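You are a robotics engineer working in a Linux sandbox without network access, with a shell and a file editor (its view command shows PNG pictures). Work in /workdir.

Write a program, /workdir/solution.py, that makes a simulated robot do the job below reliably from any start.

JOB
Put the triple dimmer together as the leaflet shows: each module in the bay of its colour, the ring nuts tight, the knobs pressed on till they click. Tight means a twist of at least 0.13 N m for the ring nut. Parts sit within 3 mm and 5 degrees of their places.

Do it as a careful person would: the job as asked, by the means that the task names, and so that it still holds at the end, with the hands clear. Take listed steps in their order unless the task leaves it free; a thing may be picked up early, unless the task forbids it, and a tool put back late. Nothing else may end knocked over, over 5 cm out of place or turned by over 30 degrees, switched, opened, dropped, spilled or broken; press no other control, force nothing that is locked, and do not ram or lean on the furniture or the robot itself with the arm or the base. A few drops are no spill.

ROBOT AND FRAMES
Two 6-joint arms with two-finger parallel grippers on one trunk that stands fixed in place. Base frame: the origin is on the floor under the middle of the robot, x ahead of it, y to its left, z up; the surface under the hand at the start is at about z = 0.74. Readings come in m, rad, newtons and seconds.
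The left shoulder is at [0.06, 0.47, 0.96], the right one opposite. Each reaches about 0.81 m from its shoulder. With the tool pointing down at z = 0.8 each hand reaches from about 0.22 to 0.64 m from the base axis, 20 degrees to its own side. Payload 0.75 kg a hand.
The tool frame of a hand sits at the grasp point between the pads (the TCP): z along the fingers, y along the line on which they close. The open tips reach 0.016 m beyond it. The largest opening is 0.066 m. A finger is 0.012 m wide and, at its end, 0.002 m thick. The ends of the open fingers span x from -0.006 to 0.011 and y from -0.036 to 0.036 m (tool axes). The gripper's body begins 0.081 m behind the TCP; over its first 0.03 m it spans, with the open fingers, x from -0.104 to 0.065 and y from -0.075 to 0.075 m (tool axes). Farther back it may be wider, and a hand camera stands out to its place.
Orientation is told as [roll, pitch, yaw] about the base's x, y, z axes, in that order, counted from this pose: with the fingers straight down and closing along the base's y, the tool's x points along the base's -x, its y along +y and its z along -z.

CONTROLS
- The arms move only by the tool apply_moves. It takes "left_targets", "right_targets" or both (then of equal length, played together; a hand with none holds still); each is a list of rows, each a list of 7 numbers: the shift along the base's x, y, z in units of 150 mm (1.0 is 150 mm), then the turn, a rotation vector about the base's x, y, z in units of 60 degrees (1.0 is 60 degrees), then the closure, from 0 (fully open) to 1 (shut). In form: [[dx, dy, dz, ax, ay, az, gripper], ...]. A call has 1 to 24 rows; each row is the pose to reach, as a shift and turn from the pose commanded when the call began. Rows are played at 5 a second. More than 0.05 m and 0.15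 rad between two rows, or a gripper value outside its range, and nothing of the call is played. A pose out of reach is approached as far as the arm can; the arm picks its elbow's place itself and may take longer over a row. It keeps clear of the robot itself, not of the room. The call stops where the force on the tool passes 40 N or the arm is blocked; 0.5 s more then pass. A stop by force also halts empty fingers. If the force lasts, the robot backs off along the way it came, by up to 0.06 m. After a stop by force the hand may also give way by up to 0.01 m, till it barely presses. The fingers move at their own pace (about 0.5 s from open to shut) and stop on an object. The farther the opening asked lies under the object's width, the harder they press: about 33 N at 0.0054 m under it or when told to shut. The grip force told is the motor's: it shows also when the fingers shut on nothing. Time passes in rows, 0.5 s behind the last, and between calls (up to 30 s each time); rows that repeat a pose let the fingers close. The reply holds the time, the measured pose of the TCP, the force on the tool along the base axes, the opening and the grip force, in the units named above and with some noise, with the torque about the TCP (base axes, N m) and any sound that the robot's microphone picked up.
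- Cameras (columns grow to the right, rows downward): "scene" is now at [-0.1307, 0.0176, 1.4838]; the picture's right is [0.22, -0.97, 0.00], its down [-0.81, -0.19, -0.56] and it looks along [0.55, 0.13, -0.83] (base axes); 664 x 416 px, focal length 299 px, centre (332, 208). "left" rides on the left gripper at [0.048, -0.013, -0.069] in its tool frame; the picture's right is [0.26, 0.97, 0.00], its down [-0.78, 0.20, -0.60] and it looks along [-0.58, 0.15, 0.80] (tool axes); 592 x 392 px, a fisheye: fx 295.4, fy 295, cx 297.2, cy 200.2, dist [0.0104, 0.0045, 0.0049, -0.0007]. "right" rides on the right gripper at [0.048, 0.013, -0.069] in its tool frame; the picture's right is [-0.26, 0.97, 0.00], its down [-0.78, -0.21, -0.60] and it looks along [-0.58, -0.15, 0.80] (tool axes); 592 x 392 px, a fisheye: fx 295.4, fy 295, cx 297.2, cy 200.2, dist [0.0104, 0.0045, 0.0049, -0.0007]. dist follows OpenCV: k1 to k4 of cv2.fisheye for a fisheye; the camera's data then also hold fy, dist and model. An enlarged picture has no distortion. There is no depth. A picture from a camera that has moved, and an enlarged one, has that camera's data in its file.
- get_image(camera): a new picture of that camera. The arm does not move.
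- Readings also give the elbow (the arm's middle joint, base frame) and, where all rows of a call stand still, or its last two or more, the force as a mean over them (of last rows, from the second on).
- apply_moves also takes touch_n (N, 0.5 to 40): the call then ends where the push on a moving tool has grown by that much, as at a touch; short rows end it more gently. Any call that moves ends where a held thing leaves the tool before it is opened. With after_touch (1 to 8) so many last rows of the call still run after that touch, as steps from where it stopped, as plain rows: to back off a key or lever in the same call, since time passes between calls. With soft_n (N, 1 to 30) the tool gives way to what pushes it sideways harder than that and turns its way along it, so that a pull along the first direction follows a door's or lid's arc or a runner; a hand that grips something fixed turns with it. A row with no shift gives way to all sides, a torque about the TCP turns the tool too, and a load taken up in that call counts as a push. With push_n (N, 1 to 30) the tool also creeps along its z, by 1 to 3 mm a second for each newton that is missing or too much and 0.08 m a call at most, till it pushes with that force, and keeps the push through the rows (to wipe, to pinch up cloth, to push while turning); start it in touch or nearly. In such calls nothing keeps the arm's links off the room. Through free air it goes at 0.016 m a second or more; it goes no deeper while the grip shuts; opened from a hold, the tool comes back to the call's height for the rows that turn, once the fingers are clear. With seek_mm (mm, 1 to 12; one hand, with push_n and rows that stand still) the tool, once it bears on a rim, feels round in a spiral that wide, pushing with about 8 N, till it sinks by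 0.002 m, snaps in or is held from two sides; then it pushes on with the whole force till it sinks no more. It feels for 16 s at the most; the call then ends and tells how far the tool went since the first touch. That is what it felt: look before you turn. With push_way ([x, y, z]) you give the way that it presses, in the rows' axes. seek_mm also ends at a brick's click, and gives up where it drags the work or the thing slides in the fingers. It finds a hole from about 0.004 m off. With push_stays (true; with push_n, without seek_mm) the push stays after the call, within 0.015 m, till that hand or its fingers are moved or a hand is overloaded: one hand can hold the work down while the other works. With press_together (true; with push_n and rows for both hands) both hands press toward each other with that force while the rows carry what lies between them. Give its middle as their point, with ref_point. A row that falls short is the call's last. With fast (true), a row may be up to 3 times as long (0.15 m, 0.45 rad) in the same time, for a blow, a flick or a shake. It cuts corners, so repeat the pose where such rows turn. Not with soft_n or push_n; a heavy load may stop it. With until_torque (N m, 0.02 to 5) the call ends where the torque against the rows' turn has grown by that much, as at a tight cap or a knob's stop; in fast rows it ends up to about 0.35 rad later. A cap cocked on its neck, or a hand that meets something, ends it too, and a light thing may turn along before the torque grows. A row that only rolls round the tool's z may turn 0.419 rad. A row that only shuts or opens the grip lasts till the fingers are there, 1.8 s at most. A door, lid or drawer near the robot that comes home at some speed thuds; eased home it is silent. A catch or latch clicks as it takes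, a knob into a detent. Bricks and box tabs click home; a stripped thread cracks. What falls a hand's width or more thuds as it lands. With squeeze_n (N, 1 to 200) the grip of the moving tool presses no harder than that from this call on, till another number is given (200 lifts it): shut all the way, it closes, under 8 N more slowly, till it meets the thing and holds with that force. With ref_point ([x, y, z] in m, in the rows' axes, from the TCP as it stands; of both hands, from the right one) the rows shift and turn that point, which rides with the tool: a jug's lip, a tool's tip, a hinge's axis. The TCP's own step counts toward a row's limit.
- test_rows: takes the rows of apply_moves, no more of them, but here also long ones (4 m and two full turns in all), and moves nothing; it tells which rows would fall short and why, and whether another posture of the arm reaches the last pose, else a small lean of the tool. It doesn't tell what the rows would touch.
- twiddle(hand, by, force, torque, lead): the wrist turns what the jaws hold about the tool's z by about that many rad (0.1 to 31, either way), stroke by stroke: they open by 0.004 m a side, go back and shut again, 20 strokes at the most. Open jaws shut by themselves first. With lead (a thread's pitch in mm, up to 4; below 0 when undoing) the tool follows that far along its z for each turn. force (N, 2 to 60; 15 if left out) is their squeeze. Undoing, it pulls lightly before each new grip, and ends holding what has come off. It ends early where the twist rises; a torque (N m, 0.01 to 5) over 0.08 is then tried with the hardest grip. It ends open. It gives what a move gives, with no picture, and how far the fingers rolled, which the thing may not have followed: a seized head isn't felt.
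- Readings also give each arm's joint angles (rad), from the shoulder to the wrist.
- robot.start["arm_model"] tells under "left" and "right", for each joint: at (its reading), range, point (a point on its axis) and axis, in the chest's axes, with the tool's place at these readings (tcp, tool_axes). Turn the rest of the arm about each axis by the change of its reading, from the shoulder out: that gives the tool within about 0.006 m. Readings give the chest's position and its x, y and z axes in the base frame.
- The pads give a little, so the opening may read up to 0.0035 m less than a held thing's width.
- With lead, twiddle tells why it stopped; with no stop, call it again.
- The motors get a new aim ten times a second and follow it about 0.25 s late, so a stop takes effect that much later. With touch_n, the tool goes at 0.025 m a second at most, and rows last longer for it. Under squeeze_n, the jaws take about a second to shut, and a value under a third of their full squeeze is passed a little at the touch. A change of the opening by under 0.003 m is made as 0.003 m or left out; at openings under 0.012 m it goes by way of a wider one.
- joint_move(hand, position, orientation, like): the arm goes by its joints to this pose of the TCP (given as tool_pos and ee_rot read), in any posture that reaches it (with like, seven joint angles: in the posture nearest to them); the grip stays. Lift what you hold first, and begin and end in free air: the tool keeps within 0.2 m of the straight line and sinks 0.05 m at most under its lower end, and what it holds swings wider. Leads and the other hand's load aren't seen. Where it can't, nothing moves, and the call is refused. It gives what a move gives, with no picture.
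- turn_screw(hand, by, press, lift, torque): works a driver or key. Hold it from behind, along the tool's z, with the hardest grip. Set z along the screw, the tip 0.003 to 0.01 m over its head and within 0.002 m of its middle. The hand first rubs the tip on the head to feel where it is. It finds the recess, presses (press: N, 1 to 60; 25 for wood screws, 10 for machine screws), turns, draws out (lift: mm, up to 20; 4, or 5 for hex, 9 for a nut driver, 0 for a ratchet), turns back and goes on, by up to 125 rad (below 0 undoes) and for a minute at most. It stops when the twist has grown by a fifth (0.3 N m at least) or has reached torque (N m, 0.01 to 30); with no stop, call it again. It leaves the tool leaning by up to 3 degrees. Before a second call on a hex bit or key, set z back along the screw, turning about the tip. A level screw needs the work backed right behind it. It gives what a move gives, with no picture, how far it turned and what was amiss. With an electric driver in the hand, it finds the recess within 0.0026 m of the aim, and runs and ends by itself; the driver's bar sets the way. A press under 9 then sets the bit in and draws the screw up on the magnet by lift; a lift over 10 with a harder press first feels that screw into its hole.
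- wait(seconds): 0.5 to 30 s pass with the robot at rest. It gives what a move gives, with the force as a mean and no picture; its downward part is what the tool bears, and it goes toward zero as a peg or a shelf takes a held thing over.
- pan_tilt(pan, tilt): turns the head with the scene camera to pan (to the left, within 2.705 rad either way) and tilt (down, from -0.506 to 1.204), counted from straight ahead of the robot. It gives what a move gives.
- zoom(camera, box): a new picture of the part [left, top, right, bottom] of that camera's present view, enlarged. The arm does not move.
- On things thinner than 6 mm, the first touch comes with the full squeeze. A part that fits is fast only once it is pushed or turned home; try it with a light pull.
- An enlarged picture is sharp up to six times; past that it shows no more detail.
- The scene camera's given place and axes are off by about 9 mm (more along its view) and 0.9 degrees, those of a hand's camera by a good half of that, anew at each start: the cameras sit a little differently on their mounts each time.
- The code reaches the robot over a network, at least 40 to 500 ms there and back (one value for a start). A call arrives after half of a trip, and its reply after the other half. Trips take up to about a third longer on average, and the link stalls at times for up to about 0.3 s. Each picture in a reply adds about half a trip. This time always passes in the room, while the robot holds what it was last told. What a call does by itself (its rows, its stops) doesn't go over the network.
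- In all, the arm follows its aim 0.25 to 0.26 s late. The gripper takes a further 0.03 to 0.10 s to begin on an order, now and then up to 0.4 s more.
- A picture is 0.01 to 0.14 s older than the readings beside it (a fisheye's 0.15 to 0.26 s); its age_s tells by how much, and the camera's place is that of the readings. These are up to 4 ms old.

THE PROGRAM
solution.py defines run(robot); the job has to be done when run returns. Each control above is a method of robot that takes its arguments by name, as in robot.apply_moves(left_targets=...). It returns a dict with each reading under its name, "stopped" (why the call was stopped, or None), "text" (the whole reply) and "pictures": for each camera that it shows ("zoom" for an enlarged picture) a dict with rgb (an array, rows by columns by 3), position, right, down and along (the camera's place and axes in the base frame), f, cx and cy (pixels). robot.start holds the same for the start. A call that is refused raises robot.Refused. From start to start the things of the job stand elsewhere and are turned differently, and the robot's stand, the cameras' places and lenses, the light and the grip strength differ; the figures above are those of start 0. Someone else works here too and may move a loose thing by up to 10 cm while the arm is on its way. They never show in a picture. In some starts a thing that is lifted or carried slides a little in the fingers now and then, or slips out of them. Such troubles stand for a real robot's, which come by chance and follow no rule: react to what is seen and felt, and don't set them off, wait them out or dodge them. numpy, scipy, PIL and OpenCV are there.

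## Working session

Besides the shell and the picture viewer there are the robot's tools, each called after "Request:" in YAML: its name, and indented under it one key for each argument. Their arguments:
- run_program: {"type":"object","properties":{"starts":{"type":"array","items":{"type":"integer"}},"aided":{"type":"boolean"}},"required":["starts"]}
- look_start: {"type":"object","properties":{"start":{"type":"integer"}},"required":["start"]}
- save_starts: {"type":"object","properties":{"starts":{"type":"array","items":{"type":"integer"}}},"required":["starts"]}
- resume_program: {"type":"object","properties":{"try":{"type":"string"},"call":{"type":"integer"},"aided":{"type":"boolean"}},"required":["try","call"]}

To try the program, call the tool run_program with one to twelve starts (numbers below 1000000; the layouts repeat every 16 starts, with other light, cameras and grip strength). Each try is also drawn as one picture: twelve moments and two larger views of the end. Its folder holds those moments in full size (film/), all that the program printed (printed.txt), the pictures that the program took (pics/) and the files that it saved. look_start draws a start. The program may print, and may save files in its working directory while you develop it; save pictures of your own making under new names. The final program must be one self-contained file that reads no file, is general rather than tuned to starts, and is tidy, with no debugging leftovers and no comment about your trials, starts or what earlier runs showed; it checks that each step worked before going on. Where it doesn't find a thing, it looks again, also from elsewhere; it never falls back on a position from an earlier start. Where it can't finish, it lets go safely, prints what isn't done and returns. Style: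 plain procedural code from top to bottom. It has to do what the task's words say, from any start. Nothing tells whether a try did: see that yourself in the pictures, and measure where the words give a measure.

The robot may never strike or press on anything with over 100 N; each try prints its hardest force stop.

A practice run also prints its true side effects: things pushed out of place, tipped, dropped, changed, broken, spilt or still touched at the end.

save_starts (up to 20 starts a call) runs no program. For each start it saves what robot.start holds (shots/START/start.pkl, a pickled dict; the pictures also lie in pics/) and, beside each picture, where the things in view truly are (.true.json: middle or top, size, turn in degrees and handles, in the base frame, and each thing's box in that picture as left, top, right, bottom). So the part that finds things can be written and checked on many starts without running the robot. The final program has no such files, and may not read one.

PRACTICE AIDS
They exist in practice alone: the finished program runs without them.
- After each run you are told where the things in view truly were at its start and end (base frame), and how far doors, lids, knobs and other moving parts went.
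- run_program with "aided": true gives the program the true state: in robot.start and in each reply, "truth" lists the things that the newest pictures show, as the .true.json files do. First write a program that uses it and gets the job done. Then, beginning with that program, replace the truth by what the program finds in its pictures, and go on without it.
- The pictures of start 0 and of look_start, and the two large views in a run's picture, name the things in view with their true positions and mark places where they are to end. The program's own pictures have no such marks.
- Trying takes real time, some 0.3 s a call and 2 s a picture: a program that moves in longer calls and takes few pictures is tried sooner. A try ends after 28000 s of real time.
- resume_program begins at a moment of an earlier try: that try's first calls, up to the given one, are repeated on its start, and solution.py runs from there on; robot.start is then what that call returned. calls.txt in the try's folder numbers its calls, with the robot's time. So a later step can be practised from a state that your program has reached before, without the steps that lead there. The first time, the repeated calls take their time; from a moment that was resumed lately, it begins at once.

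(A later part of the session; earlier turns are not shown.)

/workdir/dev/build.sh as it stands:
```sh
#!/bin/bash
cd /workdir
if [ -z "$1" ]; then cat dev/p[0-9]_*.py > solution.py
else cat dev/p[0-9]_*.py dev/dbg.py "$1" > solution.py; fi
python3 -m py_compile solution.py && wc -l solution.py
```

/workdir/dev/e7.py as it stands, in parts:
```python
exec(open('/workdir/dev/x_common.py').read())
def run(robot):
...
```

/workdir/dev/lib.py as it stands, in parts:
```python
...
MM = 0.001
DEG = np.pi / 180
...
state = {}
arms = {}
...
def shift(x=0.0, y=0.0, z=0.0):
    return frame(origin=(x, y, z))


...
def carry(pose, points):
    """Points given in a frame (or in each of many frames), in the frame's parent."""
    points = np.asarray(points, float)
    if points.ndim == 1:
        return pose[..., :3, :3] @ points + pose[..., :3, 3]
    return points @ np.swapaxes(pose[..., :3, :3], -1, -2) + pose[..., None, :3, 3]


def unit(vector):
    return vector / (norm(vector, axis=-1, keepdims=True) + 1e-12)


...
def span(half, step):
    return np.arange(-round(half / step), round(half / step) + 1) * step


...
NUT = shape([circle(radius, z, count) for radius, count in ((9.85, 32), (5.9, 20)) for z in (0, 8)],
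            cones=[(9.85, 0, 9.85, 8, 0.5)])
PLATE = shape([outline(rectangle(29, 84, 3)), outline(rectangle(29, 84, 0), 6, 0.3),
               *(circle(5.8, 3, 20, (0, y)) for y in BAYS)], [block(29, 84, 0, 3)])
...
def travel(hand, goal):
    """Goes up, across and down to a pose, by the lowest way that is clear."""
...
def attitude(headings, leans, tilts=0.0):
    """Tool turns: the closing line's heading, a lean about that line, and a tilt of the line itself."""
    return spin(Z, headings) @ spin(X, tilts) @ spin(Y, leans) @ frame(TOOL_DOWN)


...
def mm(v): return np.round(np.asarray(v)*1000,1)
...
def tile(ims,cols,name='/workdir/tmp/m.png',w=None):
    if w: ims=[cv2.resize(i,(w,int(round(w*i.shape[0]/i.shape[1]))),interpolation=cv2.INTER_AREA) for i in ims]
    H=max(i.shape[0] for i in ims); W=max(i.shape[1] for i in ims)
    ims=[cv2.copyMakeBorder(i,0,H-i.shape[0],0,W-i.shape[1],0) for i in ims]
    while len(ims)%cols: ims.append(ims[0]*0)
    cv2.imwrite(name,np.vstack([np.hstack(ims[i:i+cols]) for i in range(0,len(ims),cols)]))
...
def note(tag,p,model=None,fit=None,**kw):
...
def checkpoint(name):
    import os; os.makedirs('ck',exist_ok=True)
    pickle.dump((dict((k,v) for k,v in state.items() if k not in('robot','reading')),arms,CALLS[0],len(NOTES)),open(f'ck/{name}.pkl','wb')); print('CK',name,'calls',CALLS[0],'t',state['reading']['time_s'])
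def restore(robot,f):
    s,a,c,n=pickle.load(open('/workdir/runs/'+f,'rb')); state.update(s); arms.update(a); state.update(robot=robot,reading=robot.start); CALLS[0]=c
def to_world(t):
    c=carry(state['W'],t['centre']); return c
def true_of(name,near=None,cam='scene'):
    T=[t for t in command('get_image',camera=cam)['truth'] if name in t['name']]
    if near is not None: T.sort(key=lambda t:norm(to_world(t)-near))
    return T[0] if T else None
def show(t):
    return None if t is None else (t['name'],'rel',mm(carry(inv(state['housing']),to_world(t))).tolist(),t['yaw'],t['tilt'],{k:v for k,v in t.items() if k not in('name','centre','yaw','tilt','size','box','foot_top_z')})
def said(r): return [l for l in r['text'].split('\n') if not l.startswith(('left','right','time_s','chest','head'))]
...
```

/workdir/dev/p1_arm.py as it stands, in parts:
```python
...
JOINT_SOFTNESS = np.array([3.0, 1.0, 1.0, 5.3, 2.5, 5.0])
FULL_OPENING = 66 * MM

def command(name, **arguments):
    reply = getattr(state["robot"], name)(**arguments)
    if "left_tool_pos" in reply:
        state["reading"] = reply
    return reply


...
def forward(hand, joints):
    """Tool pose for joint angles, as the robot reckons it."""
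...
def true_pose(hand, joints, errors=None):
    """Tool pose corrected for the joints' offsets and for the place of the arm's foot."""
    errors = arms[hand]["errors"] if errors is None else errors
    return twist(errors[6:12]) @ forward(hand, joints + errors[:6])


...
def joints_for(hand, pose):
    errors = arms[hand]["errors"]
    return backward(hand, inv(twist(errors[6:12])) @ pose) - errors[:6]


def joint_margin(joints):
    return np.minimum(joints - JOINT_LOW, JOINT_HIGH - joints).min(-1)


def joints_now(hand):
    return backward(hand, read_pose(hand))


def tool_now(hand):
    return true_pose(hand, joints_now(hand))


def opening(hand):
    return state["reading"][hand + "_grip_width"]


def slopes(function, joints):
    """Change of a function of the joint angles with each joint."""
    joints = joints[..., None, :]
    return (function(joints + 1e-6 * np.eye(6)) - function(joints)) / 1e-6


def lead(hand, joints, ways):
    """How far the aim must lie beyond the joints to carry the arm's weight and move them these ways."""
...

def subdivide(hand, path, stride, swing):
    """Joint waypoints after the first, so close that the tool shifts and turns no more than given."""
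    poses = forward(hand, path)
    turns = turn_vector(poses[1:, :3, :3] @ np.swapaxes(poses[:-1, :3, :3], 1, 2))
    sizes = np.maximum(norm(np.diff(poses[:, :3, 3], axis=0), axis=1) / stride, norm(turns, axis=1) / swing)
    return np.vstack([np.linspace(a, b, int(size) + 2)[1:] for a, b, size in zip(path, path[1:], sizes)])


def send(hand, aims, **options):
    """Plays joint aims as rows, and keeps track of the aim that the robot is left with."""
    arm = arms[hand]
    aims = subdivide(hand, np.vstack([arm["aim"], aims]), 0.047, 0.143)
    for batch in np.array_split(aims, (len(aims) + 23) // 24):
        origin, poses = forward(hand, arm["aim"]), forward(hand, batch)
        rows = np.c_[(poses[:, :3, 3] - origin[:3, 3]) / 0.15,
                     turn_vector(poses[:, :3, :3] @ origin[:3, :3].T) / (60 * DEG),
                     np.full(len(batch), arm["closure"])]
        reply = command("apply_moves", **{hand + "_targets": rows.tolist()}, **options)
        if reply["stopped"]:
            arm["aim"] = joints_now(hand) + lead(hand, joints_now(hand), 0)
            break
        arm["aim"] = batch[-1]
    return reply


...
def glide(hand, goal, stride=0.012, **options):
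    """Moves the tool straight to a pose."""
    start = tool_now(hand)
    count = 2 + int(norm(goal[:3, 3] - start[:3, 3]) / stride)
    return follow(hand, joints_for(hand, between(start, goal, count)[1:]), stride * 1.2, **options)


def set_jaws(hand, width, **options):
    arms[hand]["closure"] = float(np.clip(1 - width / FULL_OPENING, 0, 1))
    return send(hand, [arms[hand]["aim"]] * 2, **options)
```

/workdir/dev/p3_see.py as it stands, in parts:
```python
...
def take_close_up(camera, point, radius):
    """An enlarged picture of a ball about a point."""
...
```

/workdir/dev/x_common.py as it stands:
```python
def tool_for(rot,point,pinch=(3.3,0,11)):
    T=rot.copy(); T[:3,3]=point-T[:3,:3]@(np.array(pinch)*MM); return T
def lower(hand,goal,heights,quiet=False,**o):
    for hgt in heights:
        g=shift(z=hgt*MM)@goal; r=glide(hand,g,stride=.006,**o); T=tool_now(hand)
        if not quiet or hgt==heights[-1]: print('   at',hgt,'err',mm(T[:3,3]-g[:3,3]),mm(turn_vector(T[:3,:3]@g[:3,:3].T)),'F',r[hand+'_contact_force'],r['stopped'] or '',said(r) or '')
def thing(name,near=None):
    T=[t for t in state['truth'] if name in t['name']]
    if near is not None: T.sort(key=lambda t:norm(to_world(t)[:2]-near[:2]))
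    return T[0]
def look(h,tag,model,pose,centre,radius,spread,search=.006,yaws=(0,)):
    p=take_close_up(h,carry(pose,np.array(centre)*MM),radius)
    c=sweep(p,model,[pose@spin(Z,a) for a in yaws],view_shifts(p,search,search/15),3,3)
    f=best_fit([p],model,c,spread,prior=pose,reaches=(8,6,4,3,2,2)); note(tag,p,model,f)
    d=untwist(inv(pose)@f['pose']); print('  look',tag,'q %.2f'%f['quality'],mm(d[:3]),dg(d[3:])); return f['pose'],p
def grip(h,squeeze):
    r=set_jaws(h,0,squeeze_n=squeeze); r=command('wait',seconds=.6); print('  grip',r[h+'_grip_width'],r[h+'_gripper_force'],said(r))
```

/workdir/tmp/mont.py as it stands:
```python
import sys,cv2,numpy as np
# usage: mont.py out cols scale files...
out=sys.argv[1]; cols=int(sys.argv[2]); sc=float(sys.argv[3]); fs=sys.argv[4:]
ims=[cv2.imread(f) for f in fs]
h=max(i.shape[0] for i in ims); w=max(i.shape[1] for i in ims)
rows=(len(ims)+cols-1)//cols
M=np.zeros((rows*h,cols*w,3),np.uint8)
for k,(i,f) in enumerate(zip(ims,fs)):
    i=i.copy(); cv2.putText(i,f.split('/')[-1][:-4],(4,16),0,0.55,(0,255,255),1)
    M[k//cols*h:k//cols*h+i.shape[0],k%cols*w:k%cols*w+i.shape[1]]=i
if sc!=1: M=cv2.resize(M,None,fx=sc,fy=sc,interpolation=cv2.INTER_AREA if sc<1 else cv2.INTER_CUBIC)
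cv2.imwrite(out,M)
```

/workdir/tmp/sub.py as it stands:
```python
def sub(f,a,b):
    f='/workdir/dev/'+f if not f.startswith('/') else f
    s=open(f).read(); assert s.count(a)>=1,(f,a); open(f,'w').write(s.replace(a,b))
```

View /workdir/tmp/m.png

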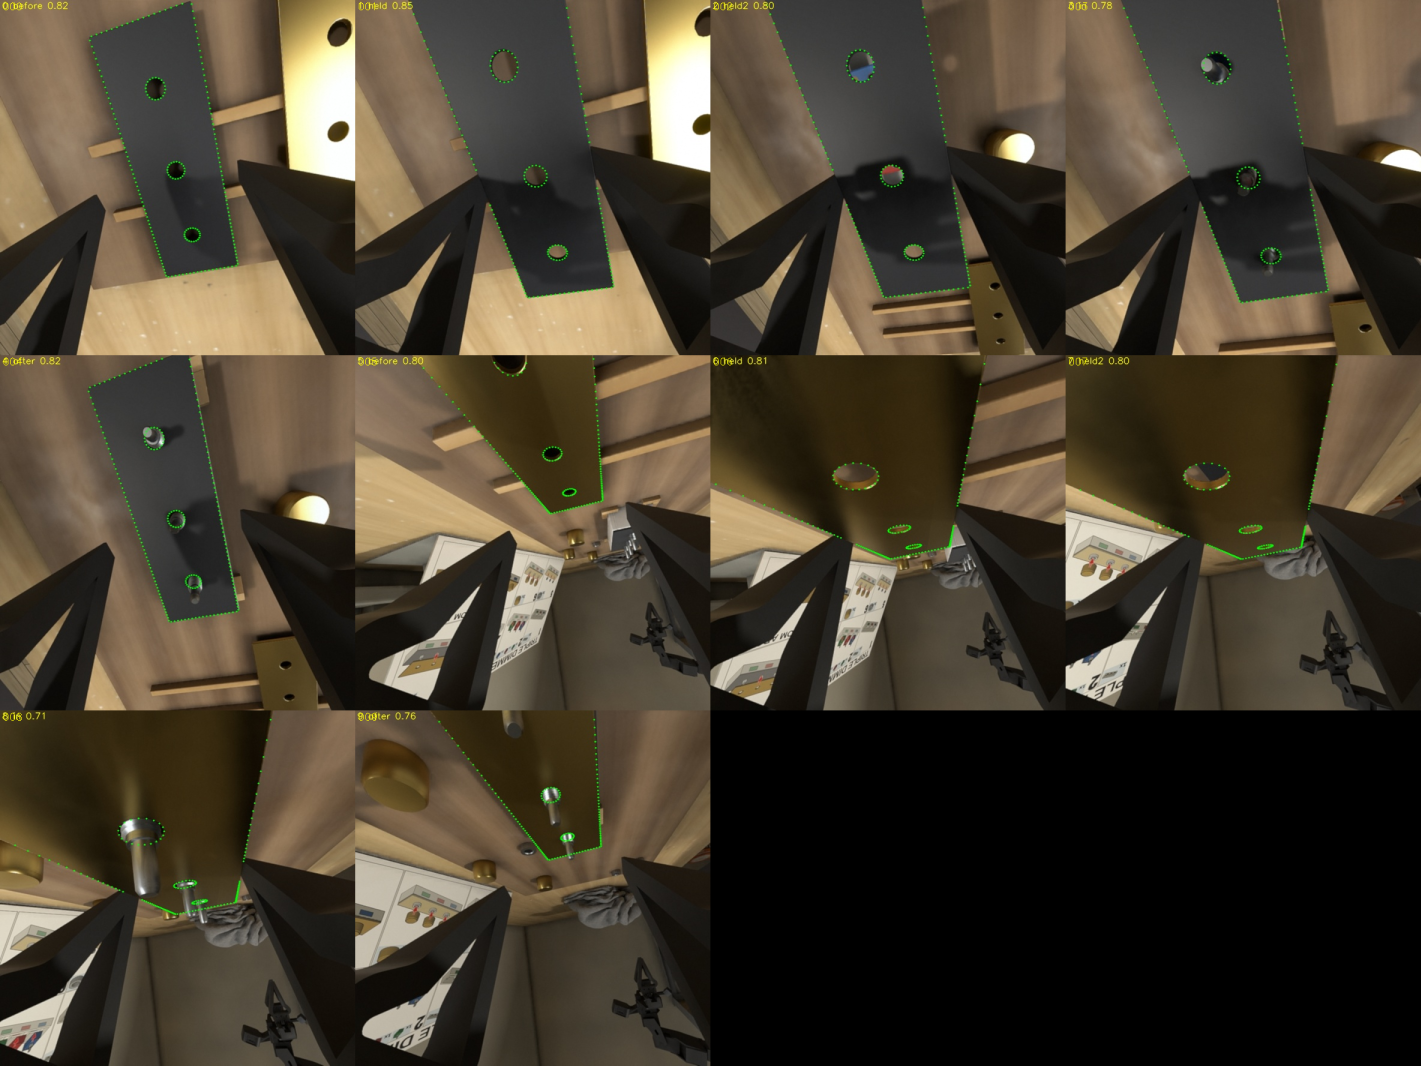

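```bash
cd /workdir; cat > dev/e8.py <<'EOF'
exec(open('/workdir/dev/x_common.py').read())
def run(robot):
    restore(robot,'016_start23/ck/plates.pkl'); H=state['housing']
    for t in state['truth']: print(show(t))
    h='left'; bay=50
    t=thing('nut',carry(H,(0,.05,0))); c=to_world(t); pose=shift(c[0],c[1],.752); goal=H@shift(0,bay*MM,.036)
    best=None
    for az in span(np.pi,10*DEG):
        for az2 in span(np.pi,10*DEG):
            g=tool_for(attitude(az,0),carry(pose,(0,0,0)),(0.5,0,19)); g2=tool_for(attitude(az2,0),carry(goal,(0,0,0)),(.5,0,19))
            j1,j2=joints_for(h,g),joints_for(h,g2)
            m=min(joint_margin(j1),joint_margin(j2))-.01*abs(j2[5])-.01*abs(j1[5])
            if best is None or m>best[0]: best=(m,g,g2,j1,j2)
    m,g,g2,j1,j2=best; print(m,j1,j2); G=inv(pose)@g
    set_jaws(h,.036); travel(h,shift(z=.03)@pose@G)
    pose,_=look(h,'before',NUT,pose,(0,0,4),.03,[.004,.004,.0005,.01,.01,.001])
    pose=shift(pose[0,3],pose[1,3],.752)
    lower(h,pose@G,(15,6,0),True); grip(h,15); inhand=inv(tool_now(h))@pose
    lower(h,pose@G,(30,),True)
    now,p=look(h,'held',NUT,tool_now(h)@inhand,(0,0,4),.025,[.003]*3+[.1,.1,.001],.003); inhand=inv(p['tool'])@now
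    travel(h,shift(z=.07)@pose@G); travel(h,shift(z=.04)@g2)
    now,p=look(h,'held2',NUT,tool_now(h)@inhand,(0,0,4),.025,[.003]*3+[.1,.1,.001],.003); inhand=inv(p['tool'])@now
    print('inhand',mm(inhand[:3,3]),inhand[:3,2])
    P,_=look(h,'plate',PLATE,H@shift(z=.033),(0,bay/2,3),.07,[.002]*3+[.01]*3,.003)
    seat=carry(P,(0,bay*MM,.003)); g=tool_for(g2,seat,inhand[:3,3]/MM)
    lower(h,g,(28,23,15,9,7)); lower(h,g,(5,3,1),free=False)
    print(show(true_of('nut',seat,cam=h))); note('on',take_close_up(h,seat,.03))
    checkpoint('nut_on')
    for k in range(3):
        r=command('twiddle',hand=h,by=3.0,lead=1.0,torque=0.15); print(said(r)); T=tool_now(h); print('  z',mm(T[:3,3]-g[:3,3]),r['time_s'],r[h+'_contact_force'],r[h+'_torque'],opening(h),joints_now(h))
        print(show(true_of('nut',seat,cam=h))); note('tw',take_close_up(h,seat,.03))
EOF
dev/build.sh dev/e8.py
```

```text
821 solution.py
```

Request:
resume_program:
  try: "016_start23"
  call: 223
  aided: true

```text
start 23: the program crashed; ended at 474 s after 0 calls; force stops 0; side effects: none; picture: runs/017_start23/film.png
truly, at the start (base frame, m): blue dimmer module middle [0.505, 0.029, 0.778], turned 65.0 degrees; red dimmer module middle [0.421, 0.091, 0.778], turned -102.0 degrees; green dimmer module middle [0.313, 0.129, 0.778], turned 48.0 degrees; insulating shield middle [0.395, -0.255, 0.762], turned -90.0 degrees; brass face plate middle [0.495, -0.255, 0.762], turned -90.0 degrees; ring nut middle [0.367, 0.253, 0.756], turned -164.0 degrees; ring nut middle [0.327, 0.216, 0.756], turned 160.0 degrees; ring nut middle [0.487, 0.075, 0.756], turned 109.0 degrees; brass knob middle [0.508, 0.196, 0.764], turned 75.0 degrees; brass knob middle [0.517, -0.05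, 0.764], turned -58.0 degrees; brass knob middle [0.56, 0.09, 0.764], turned -82.0 degrees; dimmer housing middle [0.43, -0.03, 0.767], turned -90.0 degrees; dimmer board middle [0.44, -0.03, 0.75], turned -90.0 degrees; grey t-shirt middle [0.402, 0.498, 0.781], its own corners (two of the hem, then the upper outer ends) [[0.534, 0.497, 0.743], [0.387, 0.474, 0.742], [0.499, 0.603, 0.741], [0.487, 0.432, 0.741]], the middle of its top edge [0.273, 0.523, 0.747], 13% lying open; leaflet middle [0.743, 0.073, 0.873], turned -79.0 degrees
truly, at the end (base frame, m): blue dimmer module middle [0.43, 0.021, 0.782], turned 90.0 degrees; red dimmer module middle [0.43, -0.029, 0.782], turned -90.0 degrees; green dimmer module middle [0.43, -0.079, 0.782], turned -90.0 degrees; insulating shield middle [0.429, -0.029, 0.783], turned -90.0 degrees; brass face plate middle [0.43, -0.029, 0.786], turned -90.0 degrees; ring nut middle [0.367, 0.253, 0.756], turned -164.0 degrees; ring nut middle [0.327, 0.216, 0.756], turned 160.0 degrees; ring nut middle [0.487, 0.075, 0.756], turned 109.0 degrees; brass knob middle [0.508, 0.196, 0.764], turned 75.0 degrees; brass knob middle [0.517, -0.05, 0.764], turned -58.0 degrees; brass knob middle [0.56, 0.09, 0.764], turned -82.0 degrees; grey t-shirt middle [0.402, 0.498, 0.781], its own corners (two of the hem, then the upper outer ends) [[0.534, 0.497, 0.743], [0.387, 0.474, 0.742], [0.499, 0.603, 0.741], [0.487, 0.432, 0.741]], the middle of its top edge [0.273, 0.523, 0.747], 13% lying open
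('blue dimmer module', 'rel', [75.0, 59.0, 26.0], 65.0, 0, {})
('red dimmer module', 'rel', [-9.0, 121.0, 26.0], -102.0, 0, {})
('green dimmer module', 'rel', [-117.0, 159.0, 26.0], 48.0, 0, {})
('insulating shield', 'rel', [-35.0, -225.0, 10.0], -90.0, 0, {})
('brass face plate', 'rel', [65.0, -225.0, 10.0], -90.0, 0, {})
('ring nut', 'rel', [-63.0, 283.0, 4.0], -164.0, 0, {})
('ring nut', 'rel', [-103.0, 246.0, 4.0], 160.0, 0, {})
('ring nut', 'rel', [57.0, 105.0, 4.0], 109.0, 0, {})
('brass knob', 'rel', [78.0, 226.0, 12.0], 75.0, 0, {})
('brass knob', 'rel', [87.0, -20.0, 12.0], -58.0, 0, {})
('brass knob', 'rel', [130.0, 120.0, 12.0], -82.0, 0, {})
('dimmer housing', 'rel', [-0.0, 0.0, 15.0], -90.0, 0, {})
('dimmer board', 'rel', [10.0, 0.0, -2.0], -90.0, 0, {})
Traceback (most recent call last):
  File "solution.py", line 794, in run
    for t in state['truth']: print(show(t))
                                   ~~~~^^^
  File "solution.py", line 779, in show
    return None if t is None else (t['name'],'rel',mm(carry(inv(state['housing']),to_world(t))).tolist(),t['yaw'],t['tilt'],{k:v for k,v in t.items() if k not in('name','centre','yaw','tilt','size','box','foot_top_z')})
                                                                                                         ~^^^^^^^
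KeyError: 'yaw'
```

```bash
cd /workdir; sed -i "/for t in state\['truth'\]: print(show(t))/d" dev/e8.py; dev/build.sh dev/e8.py
```

```text
820 solution.py
```

Request:
resume_program:
  try: "016_start23"
  call: 223
  aided: true

```text
start 23: the program ran to its end; ended at 641 s after 34 calls; force stops 0; side effects: dim nut2 is still touched; picture: runs/018_start23/film.png
truly, at the start (base frame, m): blue dimmer module middle [0.505, 0.029, 0.778], turned 65.0 degrees; red dimmer module middle [0.421, 0.091, 0.778], turned -102.0 degrees; green dimmer module middle [0.313, 0.129, 0.778], turned 48.0 degrees; insulating shield middle [0.395, -0.255, 0.762], turned -90.0 degrees; brass face plate middle [0.495, -0.255, 0.762], turned -90.0 degrees; ring nut middle [0.367, 0.253, 0.756], turned -164.0 degrees; ring nut middle [0.327, 0.216, 0.756], turned 160.0 degrees; ring nut middle [0.487, 0.075, 0.756], turned 109.0 degrees; brass knob middle [0.508, 0.196, 0.764], turned 75.0 degrees; brass knob middle [0.517, -0.05, 0.764], turned -58.0 degrees; brass knob middle [0.56, 0.09, 0.764], turned -82.0 degrees; dimmer housing middle [0.43, -0.03, 0.767], turned -90.0 degrees; dimmer board middle [0.44, -0.03, 0.75], turned -90.0 degrees; grey t-shirt middle [0.402, 0.498, 0.781], its own corners (two of the hem, then the upper outer ends) [[0.534, 0.497, 0.743], [0.387, 0.474, 0.742], [0.499, 0.603, 0.741], [0.487, 0.432, 0.741]], the middle of its top edge [0.273, 0.523, 0.747], 13% lying open; leaflet middle [0.743, 0.073, 0.873], turned -79.0 degrees
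truly, at the end (base frame, m): blue dimmer module middle [0.43, 0.019, 0.783], turned 89.0 degrees; red dimmer module middle [0.431, -0.031, 0.782], turned -90.0 degrees; green dimmer module middle [0.431, -0.081, 0.782], turned -90.0 degrees; insulating shield middle [0.43, -0.031, 0.783], turned -90.0 degrees; brass face plate middle [0.431, -0.031, 0.786], turned -90.0 degrees; ring nut middle [0.367, 0.253, 0.756], turned -164.0 degrees; ring nut middle [0.327, 0.216, 0.756], turned 160.0 degrees; ring nut middle [0.43, 0.019, 0.797], turned -171.0 degrees; brass knob middle [0.508, 0.196, 0.764], turned 75.0 degrees; brass knob middle [0.517, -0.05, 0.764], turned -58.0 degrees; brass knob middle [0.56, 0.09, 0.764], turned -82.0 degrees; dimmer housing middle [0.43, -0.03, 0.767], turned -90.0 degrees; dimmer board middle [0.44, -0.03, 0.75], turned -90.0 degrees; leaflet middle [0.743, 0.073, 0.873], turned -79.0 degrees
0.04277960195559073 [ 0.7539  1.1068  0.7081 -0.0364  1.3521  0.0057] [ 0.889   1.0606  0.6772 -0.0365  1.4289 -0.0335]
  look before q 0.61 [-0.   0.3  1. ] [-0.1 -0.4  0. ]
   at 0 err [ 0.7  0.9 -0.4] [-0.4 -2.7  4.4] F [-8.2, 7.6, 1.7]  
  grip 0.0186 11.9 []
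   at 30 err [-0.9 -0.4 -1.6] [-0.4  3.8 -3.1] F [0.2, -0.1, -3.1]  
  look held q 0.67 [1.  0.4 1.5] [-0.1  0.  -0. ]
  look held2 q 0.66 [-0.7 -0.3 -0.1] [-0.  -0.1 -0. ]
inhand [ 1.8  0.7 16.9] [-0.009   0.0014 -1.    ]
  look plate q 0.71 [0.1 0.8 0.9] [-0.1  0.4 -0.1]
   at 28 err [-1.8  0.3 -2.9] [3.4 3.3 0.2] F [0.5, -0.7, 2.6]  
   at 23 err [ 1.4 -1.6 -0.7] [-1.8 -3.2  0.2] F [1.6, -1.6, 1.3]  
   at 15 err [-1.2  1.8 -1.3] [9.4 5.3 0.9] F [9.7, -12.9, -1.8]  
   at 9 err [-1.3  0.9  0.5] [ 1.4  4.  -0.2] F [0.0, 0.4, 2.0]  
   at 7 err [ 0.  -0.3  0. ] [-0.5 -0.  -0.1] F [-3.7, 5.0, -0.5]  
   at 5 err [ 0.6 -0.6  1. ] [-2.9 -1.9  0.1] F [2.4, -4.4, 5.5]  
   at 3 err [ 0.7 -0.6  3. ] [-2.9 -1.9  0.1] F [-3.5, 3.8, 6.4]  
   at 1 err [ 0.9 -0.8  4.9] [-3.2 -4.6  2.2] F [0.4, 1.2, 9.0]  
('ring nut', 'rel', [-0.0, 50.0, 46.0], 95.0, 0, {})
CK nut_on calls 248 t 517.5
['fingers rolled: 3.002', 'strokes: 5']
  z [ 0.9  0.3 -0.5] 548.5 [2.5, -2.0, -0.9] [0.03, -0.03, 0.02] 0.0294 [ 0.8888  1.0669  0.6705 -0.0405  1.4266 -2.4299]
('ring nut', 'rel', [-0.0, 50.0, 45.0], -77.0, 0, {})
['stopped: the force on the tool changed by as much as was asked; the commanded pose is now the measured one', 'fingers rolled: 0.0', 'strokes: 0']
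  z [-0.1 -2.7 -0.7] 582.7 [-1.8, 2.0, 1.0] [-0.21, 0.02, 0.01] 0.066 [ 0.8944  1.066   0.673  -0.0437  1.416  -3.061 ]
('ring nut', 'rel', [-0.0, 51.0, 45.0], -76.0, 0, {})
['fingers rolled: 1.868', 'strokes: 5', 'stopped: the arm has no room for the strokes']
  z [ 1.  -1.2  4.9] 639.5 [1.6, -2.9, 0.2] [0.06, 0.01, 0.03] 0.0186 [ 0.8937  1.0867  0.6132 -0.0506  1.4751 -2.7692]
('ring nut', 'rel', [-0.0, 49.0, 45.0], -171.0, 0, {})
```

```bash
cd /workdir; tail -14 runs/018_start23/calls.txt | cut -c1-400; python3 tmp/mont.py tmp/m.png 4 0.6 runs/018_start23/n/*.jpg; ls runs/018_start23/film
```

```text
244 514.8 s apply_moves
245 516.2 s apply_moves
246 517.5 s apply_moves
247 517.9 s get_image
248 518.5 s zoom
249 548.5 s twiddle
250 548.9 s get_image
251 549.5 s zoom
252 582.7 s twiddle
253 583.2 s get_image
254 583.8 s zoom
255 639.5 s twiddle
256 639.9 s get_image
257 640.5 s zoom
00_470s.png
01_470s.png
02_495s.png
03_495s.png
04_549s.png
05_549s.png
06_583s.png
07_583s.png
08_640s.png
09_640s.png
10_641s.png
11_641s.png
```

View /workdir/tmp/m.png

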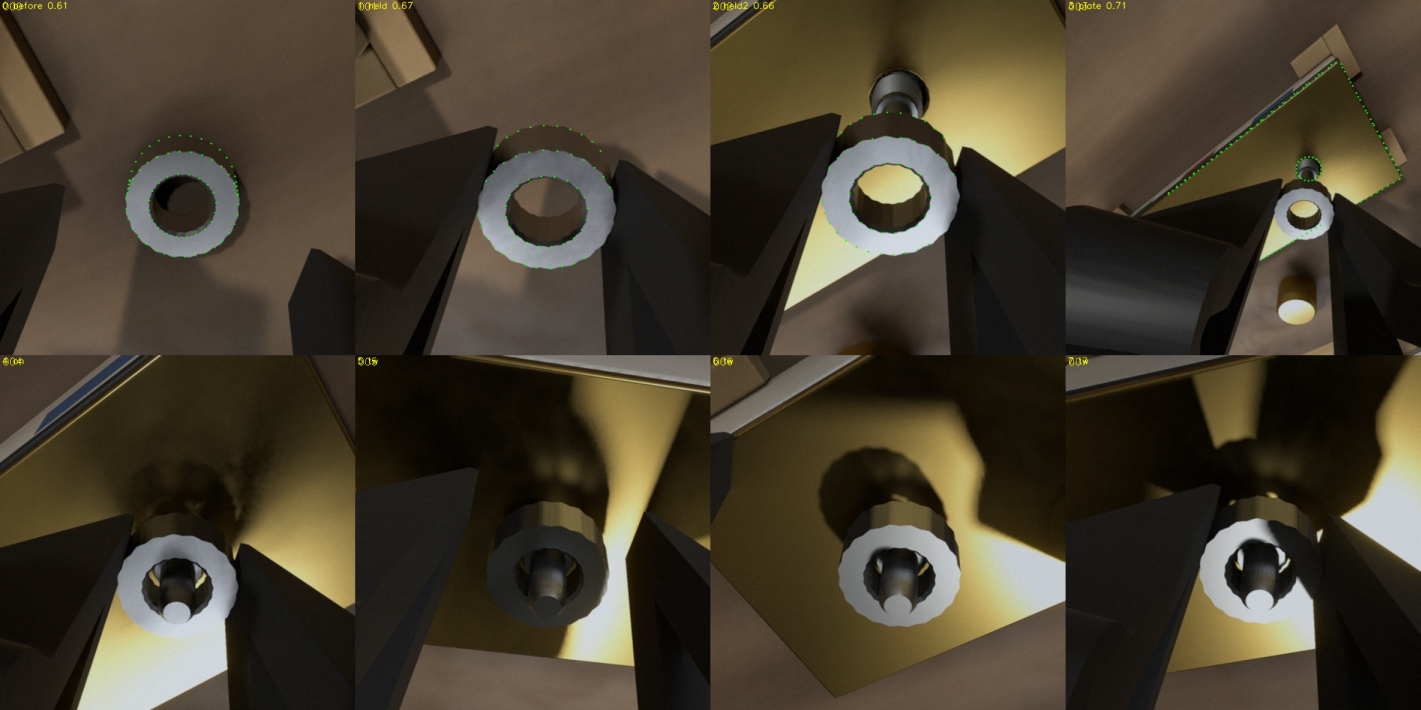

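```bash
cd /workdir; cat > dev/e9.py <<'EOF'
exec(open('/workdir/dev/x_common.py').read())
def roll(h,to,step=.4,**o):
    arm=arms[h]; a=arm['aim'].copy(); n=int(abs(to-a[5])/step)+1
    aims=np.tile(a,(n,1)); aims[:,5]=np.linspace(a[5],to,n+1)[1:]
    for batch in np.array_split(aims,(n+22)//23):
        batch=np.vstack([batch,batch[-1]])
        origin,poses=forward(h,arm['aim']),forward(h,batch)
        rows=np.c_[np.zeros((len(batch),3)),np.outer(batch[:,5]-arm['aim'][5],origin[:3,2])*arm['signs'][5]/(60*DEG),np.full(len(batch),arm['closure'])]
        r=command('apply_moves',**{h+'_targets':rows.tolist()},**o)
        if r['stopped']:
            arm['aim']=joints_now(h)+lead(h,joints_now(h),0); break
        arm['aim']=batch[-1]
    return r
def rep(h,r,seat,tag=''):
    T=tool_now(h); t=true_of('nut',seat,cam=h)
    print(tag,'t %.1f'%r['time_s'],'q6 %.3f aim %.3f'%(joints_now(h)[5],arms[h]['aim'][5]),'tq %.2f'%(T[:3,2]@r[h+'_torque']),'F',r[h+'_contact_force'],'w',r[h+'_grip_width'],r[h+'_gripper_force'],'tool',mm(T[:3,3]-seat),'nut',t and (mm(carry(inv(state['housing']),to_world(t))).tolist(),t['yaw'],t['tilt']),said(r) or '')
def run(robot):
    restore(robot,'018_start23/ck/nut_on.pkl'); H=state['housing']; h='left'; seat=carry(H,(0,.05,.036)); print(arms[h]['signs'])
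    r=roll(h,2.8,until_torque=.15); rep(h,r,seat)
    for k in range(8):
        set_jaws(h,.03); roll(h,-2.8)
        g=tool_for(tool_now(h),seat,(0,0,19.5)); glide(h,g); 
        grip(h,20)
        for to in (0,2.8):
            r=roll(h,to,until_torque=.15); rep(h,r,seat,k)
            if r['stopped']: break
        if r['stopped']: break
    checkpoint('snug')
    note('tw',take_close_up(h,seat,.03))
    for k in range(10):
        if joints_now(h)[5]>2.6: set_jaws(h,.03); roll(h,0); grip(h,20)
        r=roll(h,arms[h]['aim'][5]+.1,.05); rep(h,r,seat,'more')
    grip(h,200)
    for k in range(10):
        if joints_now(h)[5]>2.6: set_jaws(h,.03); roll(h,0); grip(h,200)
        r=roll(h,arms[h]['aim'][5]+.2,.05); rep(h,r,seat,'hard')
EOF
dev/build.sh dev/e9.py
```

```text
826 solution.py
```

Request:
resume_program:
  try: "018_start23"
  call: 248
  aided: true

```text
start 23: the program ran to its end; ended at 725 s after 125 calls; force stops 0; side effects: dim nut2 is still touched; picture: runs/019_start23/film.png
truly, at the start (base frame, m): blue dimmer module middle [0.505, 0.029, 0.778], turned 65.0 degrees; red dimmer module middle [0.421, 0.091, 0.778], turned -102.0 degrees; green dimmer module middle [0.313, 0.129, 0.778], turned 48.0 degrees; insulating shield middle [0.395, -0.255, 0.762], turned -90.0 degrees; brass face plate middle [0.495, -0.255, 0.762], turned -90.0 degrees; ring nut middle [0.367, 0.253, 0.756], turned -164.0 degrees; ring nut middle [0.327, 0.216, 0.756], turned 160.0 degrees; ring nut middle [0.487, 0.075, 0.756], turned 109.0 degrees; brass knob middle [0.508, 0.196, 0.764], turned 75.0 degrees; brass knob middle [0.517, -0.05, 0.764], turned -58.0 degrees; brass knob middle [0.56, 0.09, 0.764], turned -82.0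 degrees; dimmer housing middle [0.43, -0.03, 0.767], turned -90.0 degrees; dimmer board middle [0.44, -0.03, 0.75], turned -90.0 degrees; grey t-shirt middle [0.402, 0.498, 0.781], its own corners (two of the hem, then the upper outer ends) [[0.534, 0.497, 0.743], [0.387, 0.474, 0.742], [0.499, 0.603, 0.741], [0.487, 0.432, 0.741]], the middle of its top edge [0.273, 0.523, 0.747], 13% lying open; leaflet middle [0.743, 0.073, 0.873], turned -79.0 degrees
truly, at the end (base frame, m): blue dimmer module middle [0.431, 0.018, 0.783], turned 90.0 degrees; red dimmer module middle [0.431, -0.031, 0.783], turned -90.0 degrees; green dimmer module middle [0.431, -0.081, 0.783], turned -90.0 degrees; insulating shield middle [0.431, -0.032, 0.784], turned -91.0 degrees; brass face plate middle [0.432, -0.032, 0.787], turned -90.0 degrees; ring nut middle [0.367, 0.253, 0.756], turned -164.0 degrees; ring nut middle [0.327, 0.216, 0.756], turned 160.0 degrees; ring nut middle [0.431, 0.017, 0.799], turned 51.0 degrees; brass knob middle [0.508, 0.196, 0.764], turned 75.0 degrees; brass knob middle [0.517, -0.05, 0.764], turned -58.0 degrees; brass knob middle [0.56, 0.09, 0.764], turned -82.0 degrees; dimmer housing middle [0.431, -0.03, 0.767], turned -90.0 degrees; dimmer board middle [0.44, -0.03, 0.75], turned -90.0 degrees; leaflet middle [0.743, 0.073, 0.873], turned -79.0 degrees
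.4  0.9 25.4] nut ([-0.0, 50.0, 47.0], 41.0, 0) 
more t 671.0 q6 0.286 aim 0.300 tq 0.07 F [2.3, -3.4, 1.1] w 0.0183 18.2 tool [-1.8  0.5 24.8] nut ([1.0, 50.0, 46.0], 41.0, 1) 
more t 673.1 q6 0.382 aim 0.400 tq 0.14 F [-0.5, 1.0, -2.1] w 0.0183 18.1 tool [-1.5 -1.  27.9] nut ([-0.0, 49.0, 49.0], 42.0, 2) 
more t 675.3 q6 0.481 aim 0.500 tq 0.11 F [5.3, -7.2, -0.9] w 0.0183 17.2 tool [-2.5 -0.7 26.4] nut ([-0.0, 49.0, 48.0], 42.0, 2) 
more t 678.0 q6 0.599 aim 0.600 tq 0.02 F [1.7, -3.9, 0.5] w 0.0159 17.9 tool [-3.9 -0.9 27. ] nut ([3.0, 48.0, 47.0], 39.0, 3) 
more t 681.1 q6 0.700 aim 0.700 tq -0.01 F [-7.3, 6.9, -0.6] w 0.0 25.7 tool [-9.9 -3.4 28.1] nut ([3.0, 46.0, 48.0], 26.0, 7) ['stopped in row 3 (left hand): the held thing left the tool; the commanded pose is now the measured one']
more t 683.2 q6 0.800 aim 0.800 tq 0.00 F [0.4, -1.5, 1.0] w 0.0 25.4 tool [-10.3  -3.8  28. ] nut ([2.0, 46.0, 48.0], 26.0, 7) 
more t 685.3 q6 0.900 aim 0.900 tq 0.00 F [-3.5, 5.2, 0.3] w 0.0 26.1 tool [-10.5  -4.2  27.8] nut ([2.0, 46.0, 48.0], 27.0, 6) 
more t 687.5 q6 0.997 aim 1.000 tq -0.04 F [2.3, -3.6, 2.7] w 0.0 25.9 tool [-10.8  -4.6  27.7] nut ([2.0, 46.0, 47.0], 28.0, 6) 
  grip 0.0 25.8 []
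hard t 693.1 q6 1.198 aim 1.200 tq -0.04 F [6.5, -8.6, 7.3] w 0.0 25.9 tool [-7.2 -5.  30.6] nut ([1.0, 49.0, 46.0], 28.0, 0) 
hard t 695.8 q6 1.394 aim 1.400 tq -0.01 F [1.7, -2.2, 4.1] w 0.0 26.0 tool [-7.1 -5.2 30.7] nut ([1.0, 49.0, 46.0], 28.0, 0) 
hard t 698.3 q6 1.599 aim 1.600 tq -0.03 F [4.2, -5.7, 3.3] w 0.0 25.9 tool [-7.5 -4.6 30.8] nut ([1.0, 49.0, 46.0], 28.0, 0) 
hard t 700.8 q6 1.795 aim 1.800 tq 0.03 F [-6.5, 9.2, -0.1] w 0.0 25.6 tool [-8.8 -3.5 31.7] nut ([1.0, 50.0, 46.0], 28.0, 0) 
hard t 703.4 q6 1.996 aim 2.000 tq 0.01 F [3.8, -5.3, 4.0] w 0.0 26.4 tool [-7.3 -5.  30.9] nut ([1.0, 49.0, 46.0], 28.0, 0) 
hard t 706.1 q6 2.196 aim 2.200 tq -0.01 F [-7.2, 9.3, 1.3] w 0.0 26.1 tool [-8.2 -3.9 31.8] nut ([1.0, 50.0, 46.0], 28.0, 0) 
hard t 708.9 q6 2.395 aim 2.400 tq -0.01 F [4.2, -6.5, 2.8] w 0.0 25.6 tool [-7.4 -4.8 31. ] nut ([1.0, 49.0, 46.0], 28.0, 0) 
hard t 711.6 q6 2.599 aim 2.600 tq 0.05 F [-8.4, 8.8, -0.7] w 0.0 25.6 tool [-8.1 -3.5 31.8] nut ([1.0, 50.0, 46.0], 28.0, 0) 
hard t 714.4 q6 2.794 aim 2.800 tq 0.01 F [-1.2, 1.5, 0.8] w 0.0 26.0 tool [-7.7 -3.9 31.7] nut ([1.0, 50.0, 46.0], 28.0, 0) 
  grip 0.015 33.2 []
hard t 724.1 q6 0.195 aim 0.200 tq 0.01 F [1.8, -0.7, 0.4] w 0.015 33.0 tool [-4.6  0.5 28.8] nut ([1.0, 47.0, 47.0], 51.0, 3)
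```

```bash
cd /workdir; head -32 runs/019_start23/printed.txt | cut -c1-330
```

```text
[-1.  1.  1. -1.  1. -1.]
 t 523.0 q6 2.790 aim 2.800 tq 0.03 F [9.0, -9.6, 4.2] w 0.0159 12.9 tool [ 2.2 -4.  19. ] nut ([-1.0, 54.0, 47.0], 98.0, 5) 
  grip 0.0183 17.9 []
0 t 536.8 q6 -0.004 aim 0.000 tq 0.00 F [9.1, -11.3, -0.1] w 0.0183 17.6 tool [-0.3 -1.5 18.7] nut ([-0.0, 49.0, 46.0], -117.0, 0) 
0 t 539.9 q6 2.796 aim 2.800 tq -0.01 F [-0.2, 1.0, -0.2] w 0.0183 17.6 tool [-0.3 -0.9 19.6] nut ([-1.0, 51.0, 47.0], 43.0, 0) 
  grip 0.0183 18.0 []
1 t 553.2 q6 -0.002 aim 0.000 tq 0.02 F [6.1, -7.2, -1.1] w 0.0183 18.0 tool [ 0.2  1.5 22. ] nut ([-1.0, 53.0, 48.0], -157.0, 1) 
1 t 556.3 q6 2.797 aim 2.800 tq -0.02 F [2.8, -2.4, -1.7] w 0.0183 18.4 tool [ 0.3  1.4 23.7] nut ([-0.0, 51.0, 50.0], 3.0, 1) 
  grip 0.0183 17.9 []
2 t 569.9 q6 -0.002 aim 0.000 tq 0.02 F [2.1, -2.0, 4.5] w 0.0183 18.1 tool [-0.1 -0.5 18.4] nut ([-1.0, 51.0, 46.0], 168.0, 0) 
2 t 573.1 q6 2.800 aim 2.800 tq 0.01 F [-0.6, 1.0, 5.1] w 0.0183 17.9 tool [-0.4  0.4 18.4] nut ([-1.0, 50.0, 46.0], -32.0, 0) 
  grip 0.0189 19.2 []
3 t 586.6 q6 -0.002 aim 0.000 tq -0.01 F [7.1, -9.1, 5.0] w 0.0183 18.4 tool [ 1.2 -0.2 18.4] nut ([-0.0, 51.0, 46.0], 58.0, 0) 
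3 t 589.7 q6 2.803 aim 2.800 tq 0.00 F [3.5, -4.3, 0.7] w 0.0183 17.9 tool [ 1.5  0.2 18.4] nut ([1.0, 50.0, 46.0], -142.0, 0) 
  grip 0.0186 17.2 []
4 t 603.1 q6 0.004 aim 0.000 tq 0.03 F [-6.5, 9.0, -0.8] w 0.0183 19.3 tool [-0.2 -0.1 19.6] nut ([-1.0, 52.0, 46.0], 21.0, 1) 
4 t 606.3 q6 2.800 aim 2.800 tq 0.03 F [6.2, -7.7, 7.5] w 0.0183 19.5 tool [ 0.2 -0.1 18.7] nut ([-0.0, 50.0, 46.0], -178.0, 0) 
  grip 0.0189 18.1 []
5 t 619.5 q6 -0.002 aim 0.000 tq 0.01 F [4.0, -4.1, -1.0] w 0.0189 17.9 tool [-1.  -0.9 21.7] nut ([-2.0, 50.0, 49.0], -35.0, 1) 
5 t 622.6 q6 2.800 aim 2.800 tq 0.01 F [0.8, -1.4, -1.6] w 0.0189 17.7 tool [-0.8 -0.9 23.9] nut ([-1.0, 49.0, 50.0], 125.0, 1) 
  grip 0.0189 17.3 []
6 t 636.0 q6 -0.005 aim 0.000 tq 0.01 F [0.6, -0.6, 3.2] w 0.0183 19.0 tool [ 0.   0.7 17.4] nut ([-0.0, 51.0, 46.0], -84.0, 1) 
6 t 639.2 q6 2.796 aim 2.800 tq -0.01 F [-1.7, 1.0, 0.6] w 0.0183 19.1 tool [-0.5  0.7 17.8] nut ([-1.0, 52.0, 46.0], 77.0, 1) 
  grip 0.0186 19.5 []
7 t 652.5 q6 -0.007 aim 0.000 tq 0.06 F [-2.6, 4.3, -2.7] w 0.0183 18.7 tool [-1.7  0.5 25.1] nut ([-3.0, 53.0, 52.0], -122.0, 1) 
7 t 655.6 q6 2.794 aim 2.800 tq 0.02 F [5.1, -5.5, -2.2] w 0.0183 19.0 tool [-1.7 -0.4 22.7] nut ([-2.0, 49.0, 50.0], 38.0, 3) 
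CK snug calls 322 t 655.6
  grip 0.0189 18.1 []
more t 666.2 q6 0.094 aim 0.100 tq 0.00 F [4.2, -5.0, -0.7] w 0.0183 18.1 tool [-1.9  1.  24.5] nut ([-0.0, 50.0, 46.0], 38.0, 0) 
more t 668.6 q6 0.189 aim 0.200 tq -0.01 F [-1.2, 3.7, 0.1] w 0.0183 17.6 tool [-2.4  0.9 25.4] nut ([-0.0, 50.0, 47.0], 41.0, 0) 
more t 671.0 q6 0.286 aim 0.300 tq 0.07 F [2.3, -3.4, 1.1] w 0.0183 18.2 tool [-1.8  0.5 24.8] nut ([1.0, 50.0, 46.0], 41.0, 1) 
more t 673.1 q6 0.382 aim 0.400 tq 0.14 F [-0.5, 1.0, -2.1] w 0.0183 18.1 tool [-1.5 -1.  27.9] nut ([-0.0, 49.0, 49.0], 42.0, 2) 
```

```bash
cd /workdir; python3 - <<'EOF'
import sys; sys.path.insert(0,'tmp')
from sub import sub
sub('dev/p1_arm.py','''    sizes = np.maximum(norm(np.diff(poses[:, :3, 3], axis=0), axis=1) / stride, norm(turns, axis=1) / swing)
''','''    sizes = np.maximum(norm(np.diff(poses[:, :3, 3], axis=0), axis=1) / stride, norm(turns, axis=1) / swing)
    steps = np.abs(np.diff(path, axis=0))
    sizes = np.where(steps[:, :5].max(1) < 1e-9, steps[:, 5] / 0.41, sizes)
''')
sub('dev/p1_arm.py','''def subdivide(''','''def pushing(hand, joints, force):
    """The aim with which the arm, standing at these joint angles, pushes with a force."""
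    ahead = joints_for(hand, shift(*unit(force) * MM) @ true_pose(hand, joints))
    torques = slopes(lambda q: true_pose(hand, q)[..., :3, 3] @ force, joints)
    ways = np.clip((ahead - joints) / 3e-4, -1, 1)
    return joints + lead(hand, joints, ways) + JOINT_SOFTNESS * torques / JOINT_STIFFNESS


def subdivide(''')
sub('dev/p1_arm.py','FULL_OPENING =','JOINT_STIFFNESS = 240.0\nFULL_OPENING =')
EOF
cat > dev/e9.py <<'EOF'
exec(open('/workdir/dev/x_common.py').read())
def roll(h,to,push=0,step=None,**o):
    a=pushing(h,joints_now(h),-push*Z); b=a.copy(); b[5]=to*arms[h]['signs'][5]
    return send(h,[a,b,b] if step is None else [*np.linspace(a,b,int(abs(a[5]-b[5])/step)+2),b],**o)
def rep(h,r,seat,tag=''):
    T=tool_now(h); t=true_of('nut',seat,cam=h); s=arms[h]['signs'][5]
    print(tag,'t %.1f'%r['time_s'],'q6 %.3f aim %.3f'%(s*joints_now(h)[5],s*arms[h]['aim'][5]),'tq %.2f'%(T[:3,2]@r[h+'_torque']),'F',r[h+'_contact_force'],'w',r[h+'_grip_width'],r[h+'_gripper_force'],'tool',mm(T[:3,3]-seat),'nut',t and (mm(carry(inv(state['housing']),to_world(t))).tolist(),t['yaw'],t['tilt']),said(r) or '')
def run(robot):
    restore(robot,'018_start23/ck/nut_on.pkl'); H=state['housing']; h='left'; seat=carry(H,(0,.05,.036)); s=arms[h]['signs'][5]
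    r=roll(h,2.8,3,until_torque=.15); rep(h,r,seat)
    for k in range(8):
        send(h,[pushing(h,joints_now(h),0*Z)]); set_jaws(h,.03); roll(h,-2.8)
        g=tool_for(tool_now(h),seat,(0,0,20)); glide(h,g); 
        grip(h,20); print('  tool',mm(tool_now(h)[:3,3]-seat))
        for to in (0,2.8):
            r=roll(h,to,3,until_torque=.15); rep(h,r,seat,k)
            if r['stopped']: break
        if r['stopped']: break
    checkpoint('snug')
    note('tw',take_close_up(h,seat,.03))
    for sq,st in((20,.1),(200,.2)):
      grip(h,sq)
      for k in range(8):
        if s*joints_now(h)[5]>2.6: send(h,[pushing(h,joints_now(h),0*Z)]); set_jaws(h,.03); roll(h,0); grip(h,sq)
        r=roll(h,s*joints_now(h)[5]+st,3,.05); rep(h,r,seat,sq)
EOF
dev/build.sh dev/e9.py
```

```text
815 solution.pyTraceback (most recent call last):
  File "<stdin>", line 3, in <module>
  File "/workdir/tmp/sub.py", line 3, in sub
    s=open(f).read(); assert s.count(a)>=1,(f,a); open(f,'w').write(s.replace(a,b))
      ~~~~^^^
FileNotFoundError: [Errno 2] No such file or directory: '/workdir/dev/dev/p1_arm.py'
```

Request:
resume_program:
  try: "018_start23"
  call: 248
  aided: true

```text
start 23: the program crashed; ended at 519 s after 0 calls; force stops 0; side effects: dim nut2 is still touched; picture: runs/020_start23/film.png
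truly, at the start (base frame, m): blue dimmer module middle [0.505, 0.029, 0.778], turned 65.0 degrees; red dimmer module middle [0.421, 0.091, 0.778], turned -102.0 degrees; green dimmer module middle [0.313, 0.129, 0.778], turned 48.0 degrees; insulating shield middle [0.395, -0.255, 0.762], turned -90.0 degrees; brass face plate middle [0.495, -0.255, 0.762], turned -90.0 degrees; ring nut middle [0.367, 0.253, 0.756], turned -164.0 degrees; ring nut middle [0.327, 0.216, 0.756], turned 160.0 degrees; ring nut middle [0.487, 0.075, 0.756], turned 109.0 degrees; brass knob middle [0.508, 0.196, 0.764], turned 75.0 degrees; brass knob middle [0.517, -0.05, 0.764], turned -58.0 degrees; brass knob middle [0.56, 0.09, 0.764], turned -82.0 degrees; dimmer housing middle [0.43, -0.03, 0.767], turned -90.0 degrees; dimmer board middle [0.44, -0.03, 0.75], turned -90.0 degrees; grey t-shirt middle [0.402, 0.498, 0.781], its own corners (two of the hem, then the upper outer ends) [[0.534, 0.497, 0.743], [0.387, 0.474, 0.742], [0.499, 0.603, 0.741], [0.487, 0.432, 0.741]], the middle of its top edge [0.273, 0.523, 0.747], 13% lying open; leaflet middle [0.743, 0.073, 0.873], turned -79.0 degrees
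truly, at the end (base frame, m): blue dimmer module middle [0.431, 0.02, 0.782], turned 90.0 degrees; red dimmer module middle [0.43, -0.03, 0.782], turned -90.0 degrees; green dimmer module middle [0.43, -0.08, 0.782], turned -90.0 degrees; insulating shield middle [0.429, -0.029, 0.783], turned -91.0 degrees; brass face plate middle [0.431, -0.03, 0.786], turned -90.0 degrees; ring nut middle [0.367, 0.253, 0.756], turned -164.0 degrees; ring nut middle [0.327, 0.216, 0.756], turned 160.0 degrees; ring nut middle [0.431, 0.02, 0.798], turned 95.0 degrees; brass knob middle [0.508, 0.196, 0.764], turned 75.0 degrees; brass knob middle [0.517, -0.05, 0.764], turned -58.0 degrees; brass knob middle [0.56, 0.09, 0.764], turned -82.0 degrees; dimmer housing middle [0.43, -0.03, 0.767], turned -90.0 degrees; dimmer board middle [0.44, -0.03, 0.75], turned -90.0 degrees; leaflet middle [0.743, 0.073, 0.873], turned -79.0 degrees
Traceback (most recent call last):
  File "solution.py", line 800, in run
    r=roll(h,2.8,3,until_torque=.15); rep(h,r,seat)
  File "solution.py", line 793, in roll
    a=pushing(h,joints_now(h),-push*Z); b=a.copy(); b[5]=to*arms[h]['signs'][5]
      ^^^^^^^
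NameError: name 'pushing' is not defined
```

```bash
cd /workdir; head -28 runs/020_start23/printed.txt | cut -c1-330
```

```text
Traceback (most recent call last):
  File "solution.py", line 800, in run
    r=roll(h,2.8,3,until_torque=.15); rep(h,r,seat)
  File "solution.py", line 793, in roll
    a=pushing(h,joints_now(h),-push*Z); b=a.copy(); b[5]=to*arms[h]['signs'][5]
      ^^^^^^^
NameError: name 'pushing' is not defined
```

```bash
cd /workdir; python3 - <<'EOF'
import sys; sys.path.insert(0,'tmp')
from sub import sub
sub('p1_arm.py','''    sizes = np.maximum(norm(np.diff(poses[:, :3, 3], axis=0), axis=1) / stride, norm(turns, axis=1) / swing)
''','''    sizes = np.maximum(norm(np.diff(poses[:, :3, 3], axis=0), axis=1) / stride, norm(turns, axis=1) / swing)
    steps = np.abs(np.diff(path, axis=0))
    sizes = np.where(steps[:, :5].max(1) < 1e-9, steps[:, 5] / 0.41, sizes)
''')
sub('p1_arm.py','''def subdivide(''','''def pushing(hand, joints, force):
    """The aim with which the arm, standing at these joint angles, pushes with a force."""
    pose = true_pose(hand, joints)
    ahead = joints_for(hand, shift(*unit(force) * MM) @ pose) - joints_for(hand, pose)
    torques = slopes(lambda q: true_pose(hand, q)[..., :3, 3] @ force, joints)
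    return joints + lead(hand, joints, np.clip(ahead / 3e-4, -1, 1)) + JOINT_SOFTNESS * torques / JOINT_STIFFNESS


def subdivide(''')
sub('p1_arm.py','FULL_OPENING =','JOINT_STIFFNESS = 240.0\nFULL_OPENING =')
EOF
dev/build.sh dev/e9.py
```

```text
826 solution.py
```

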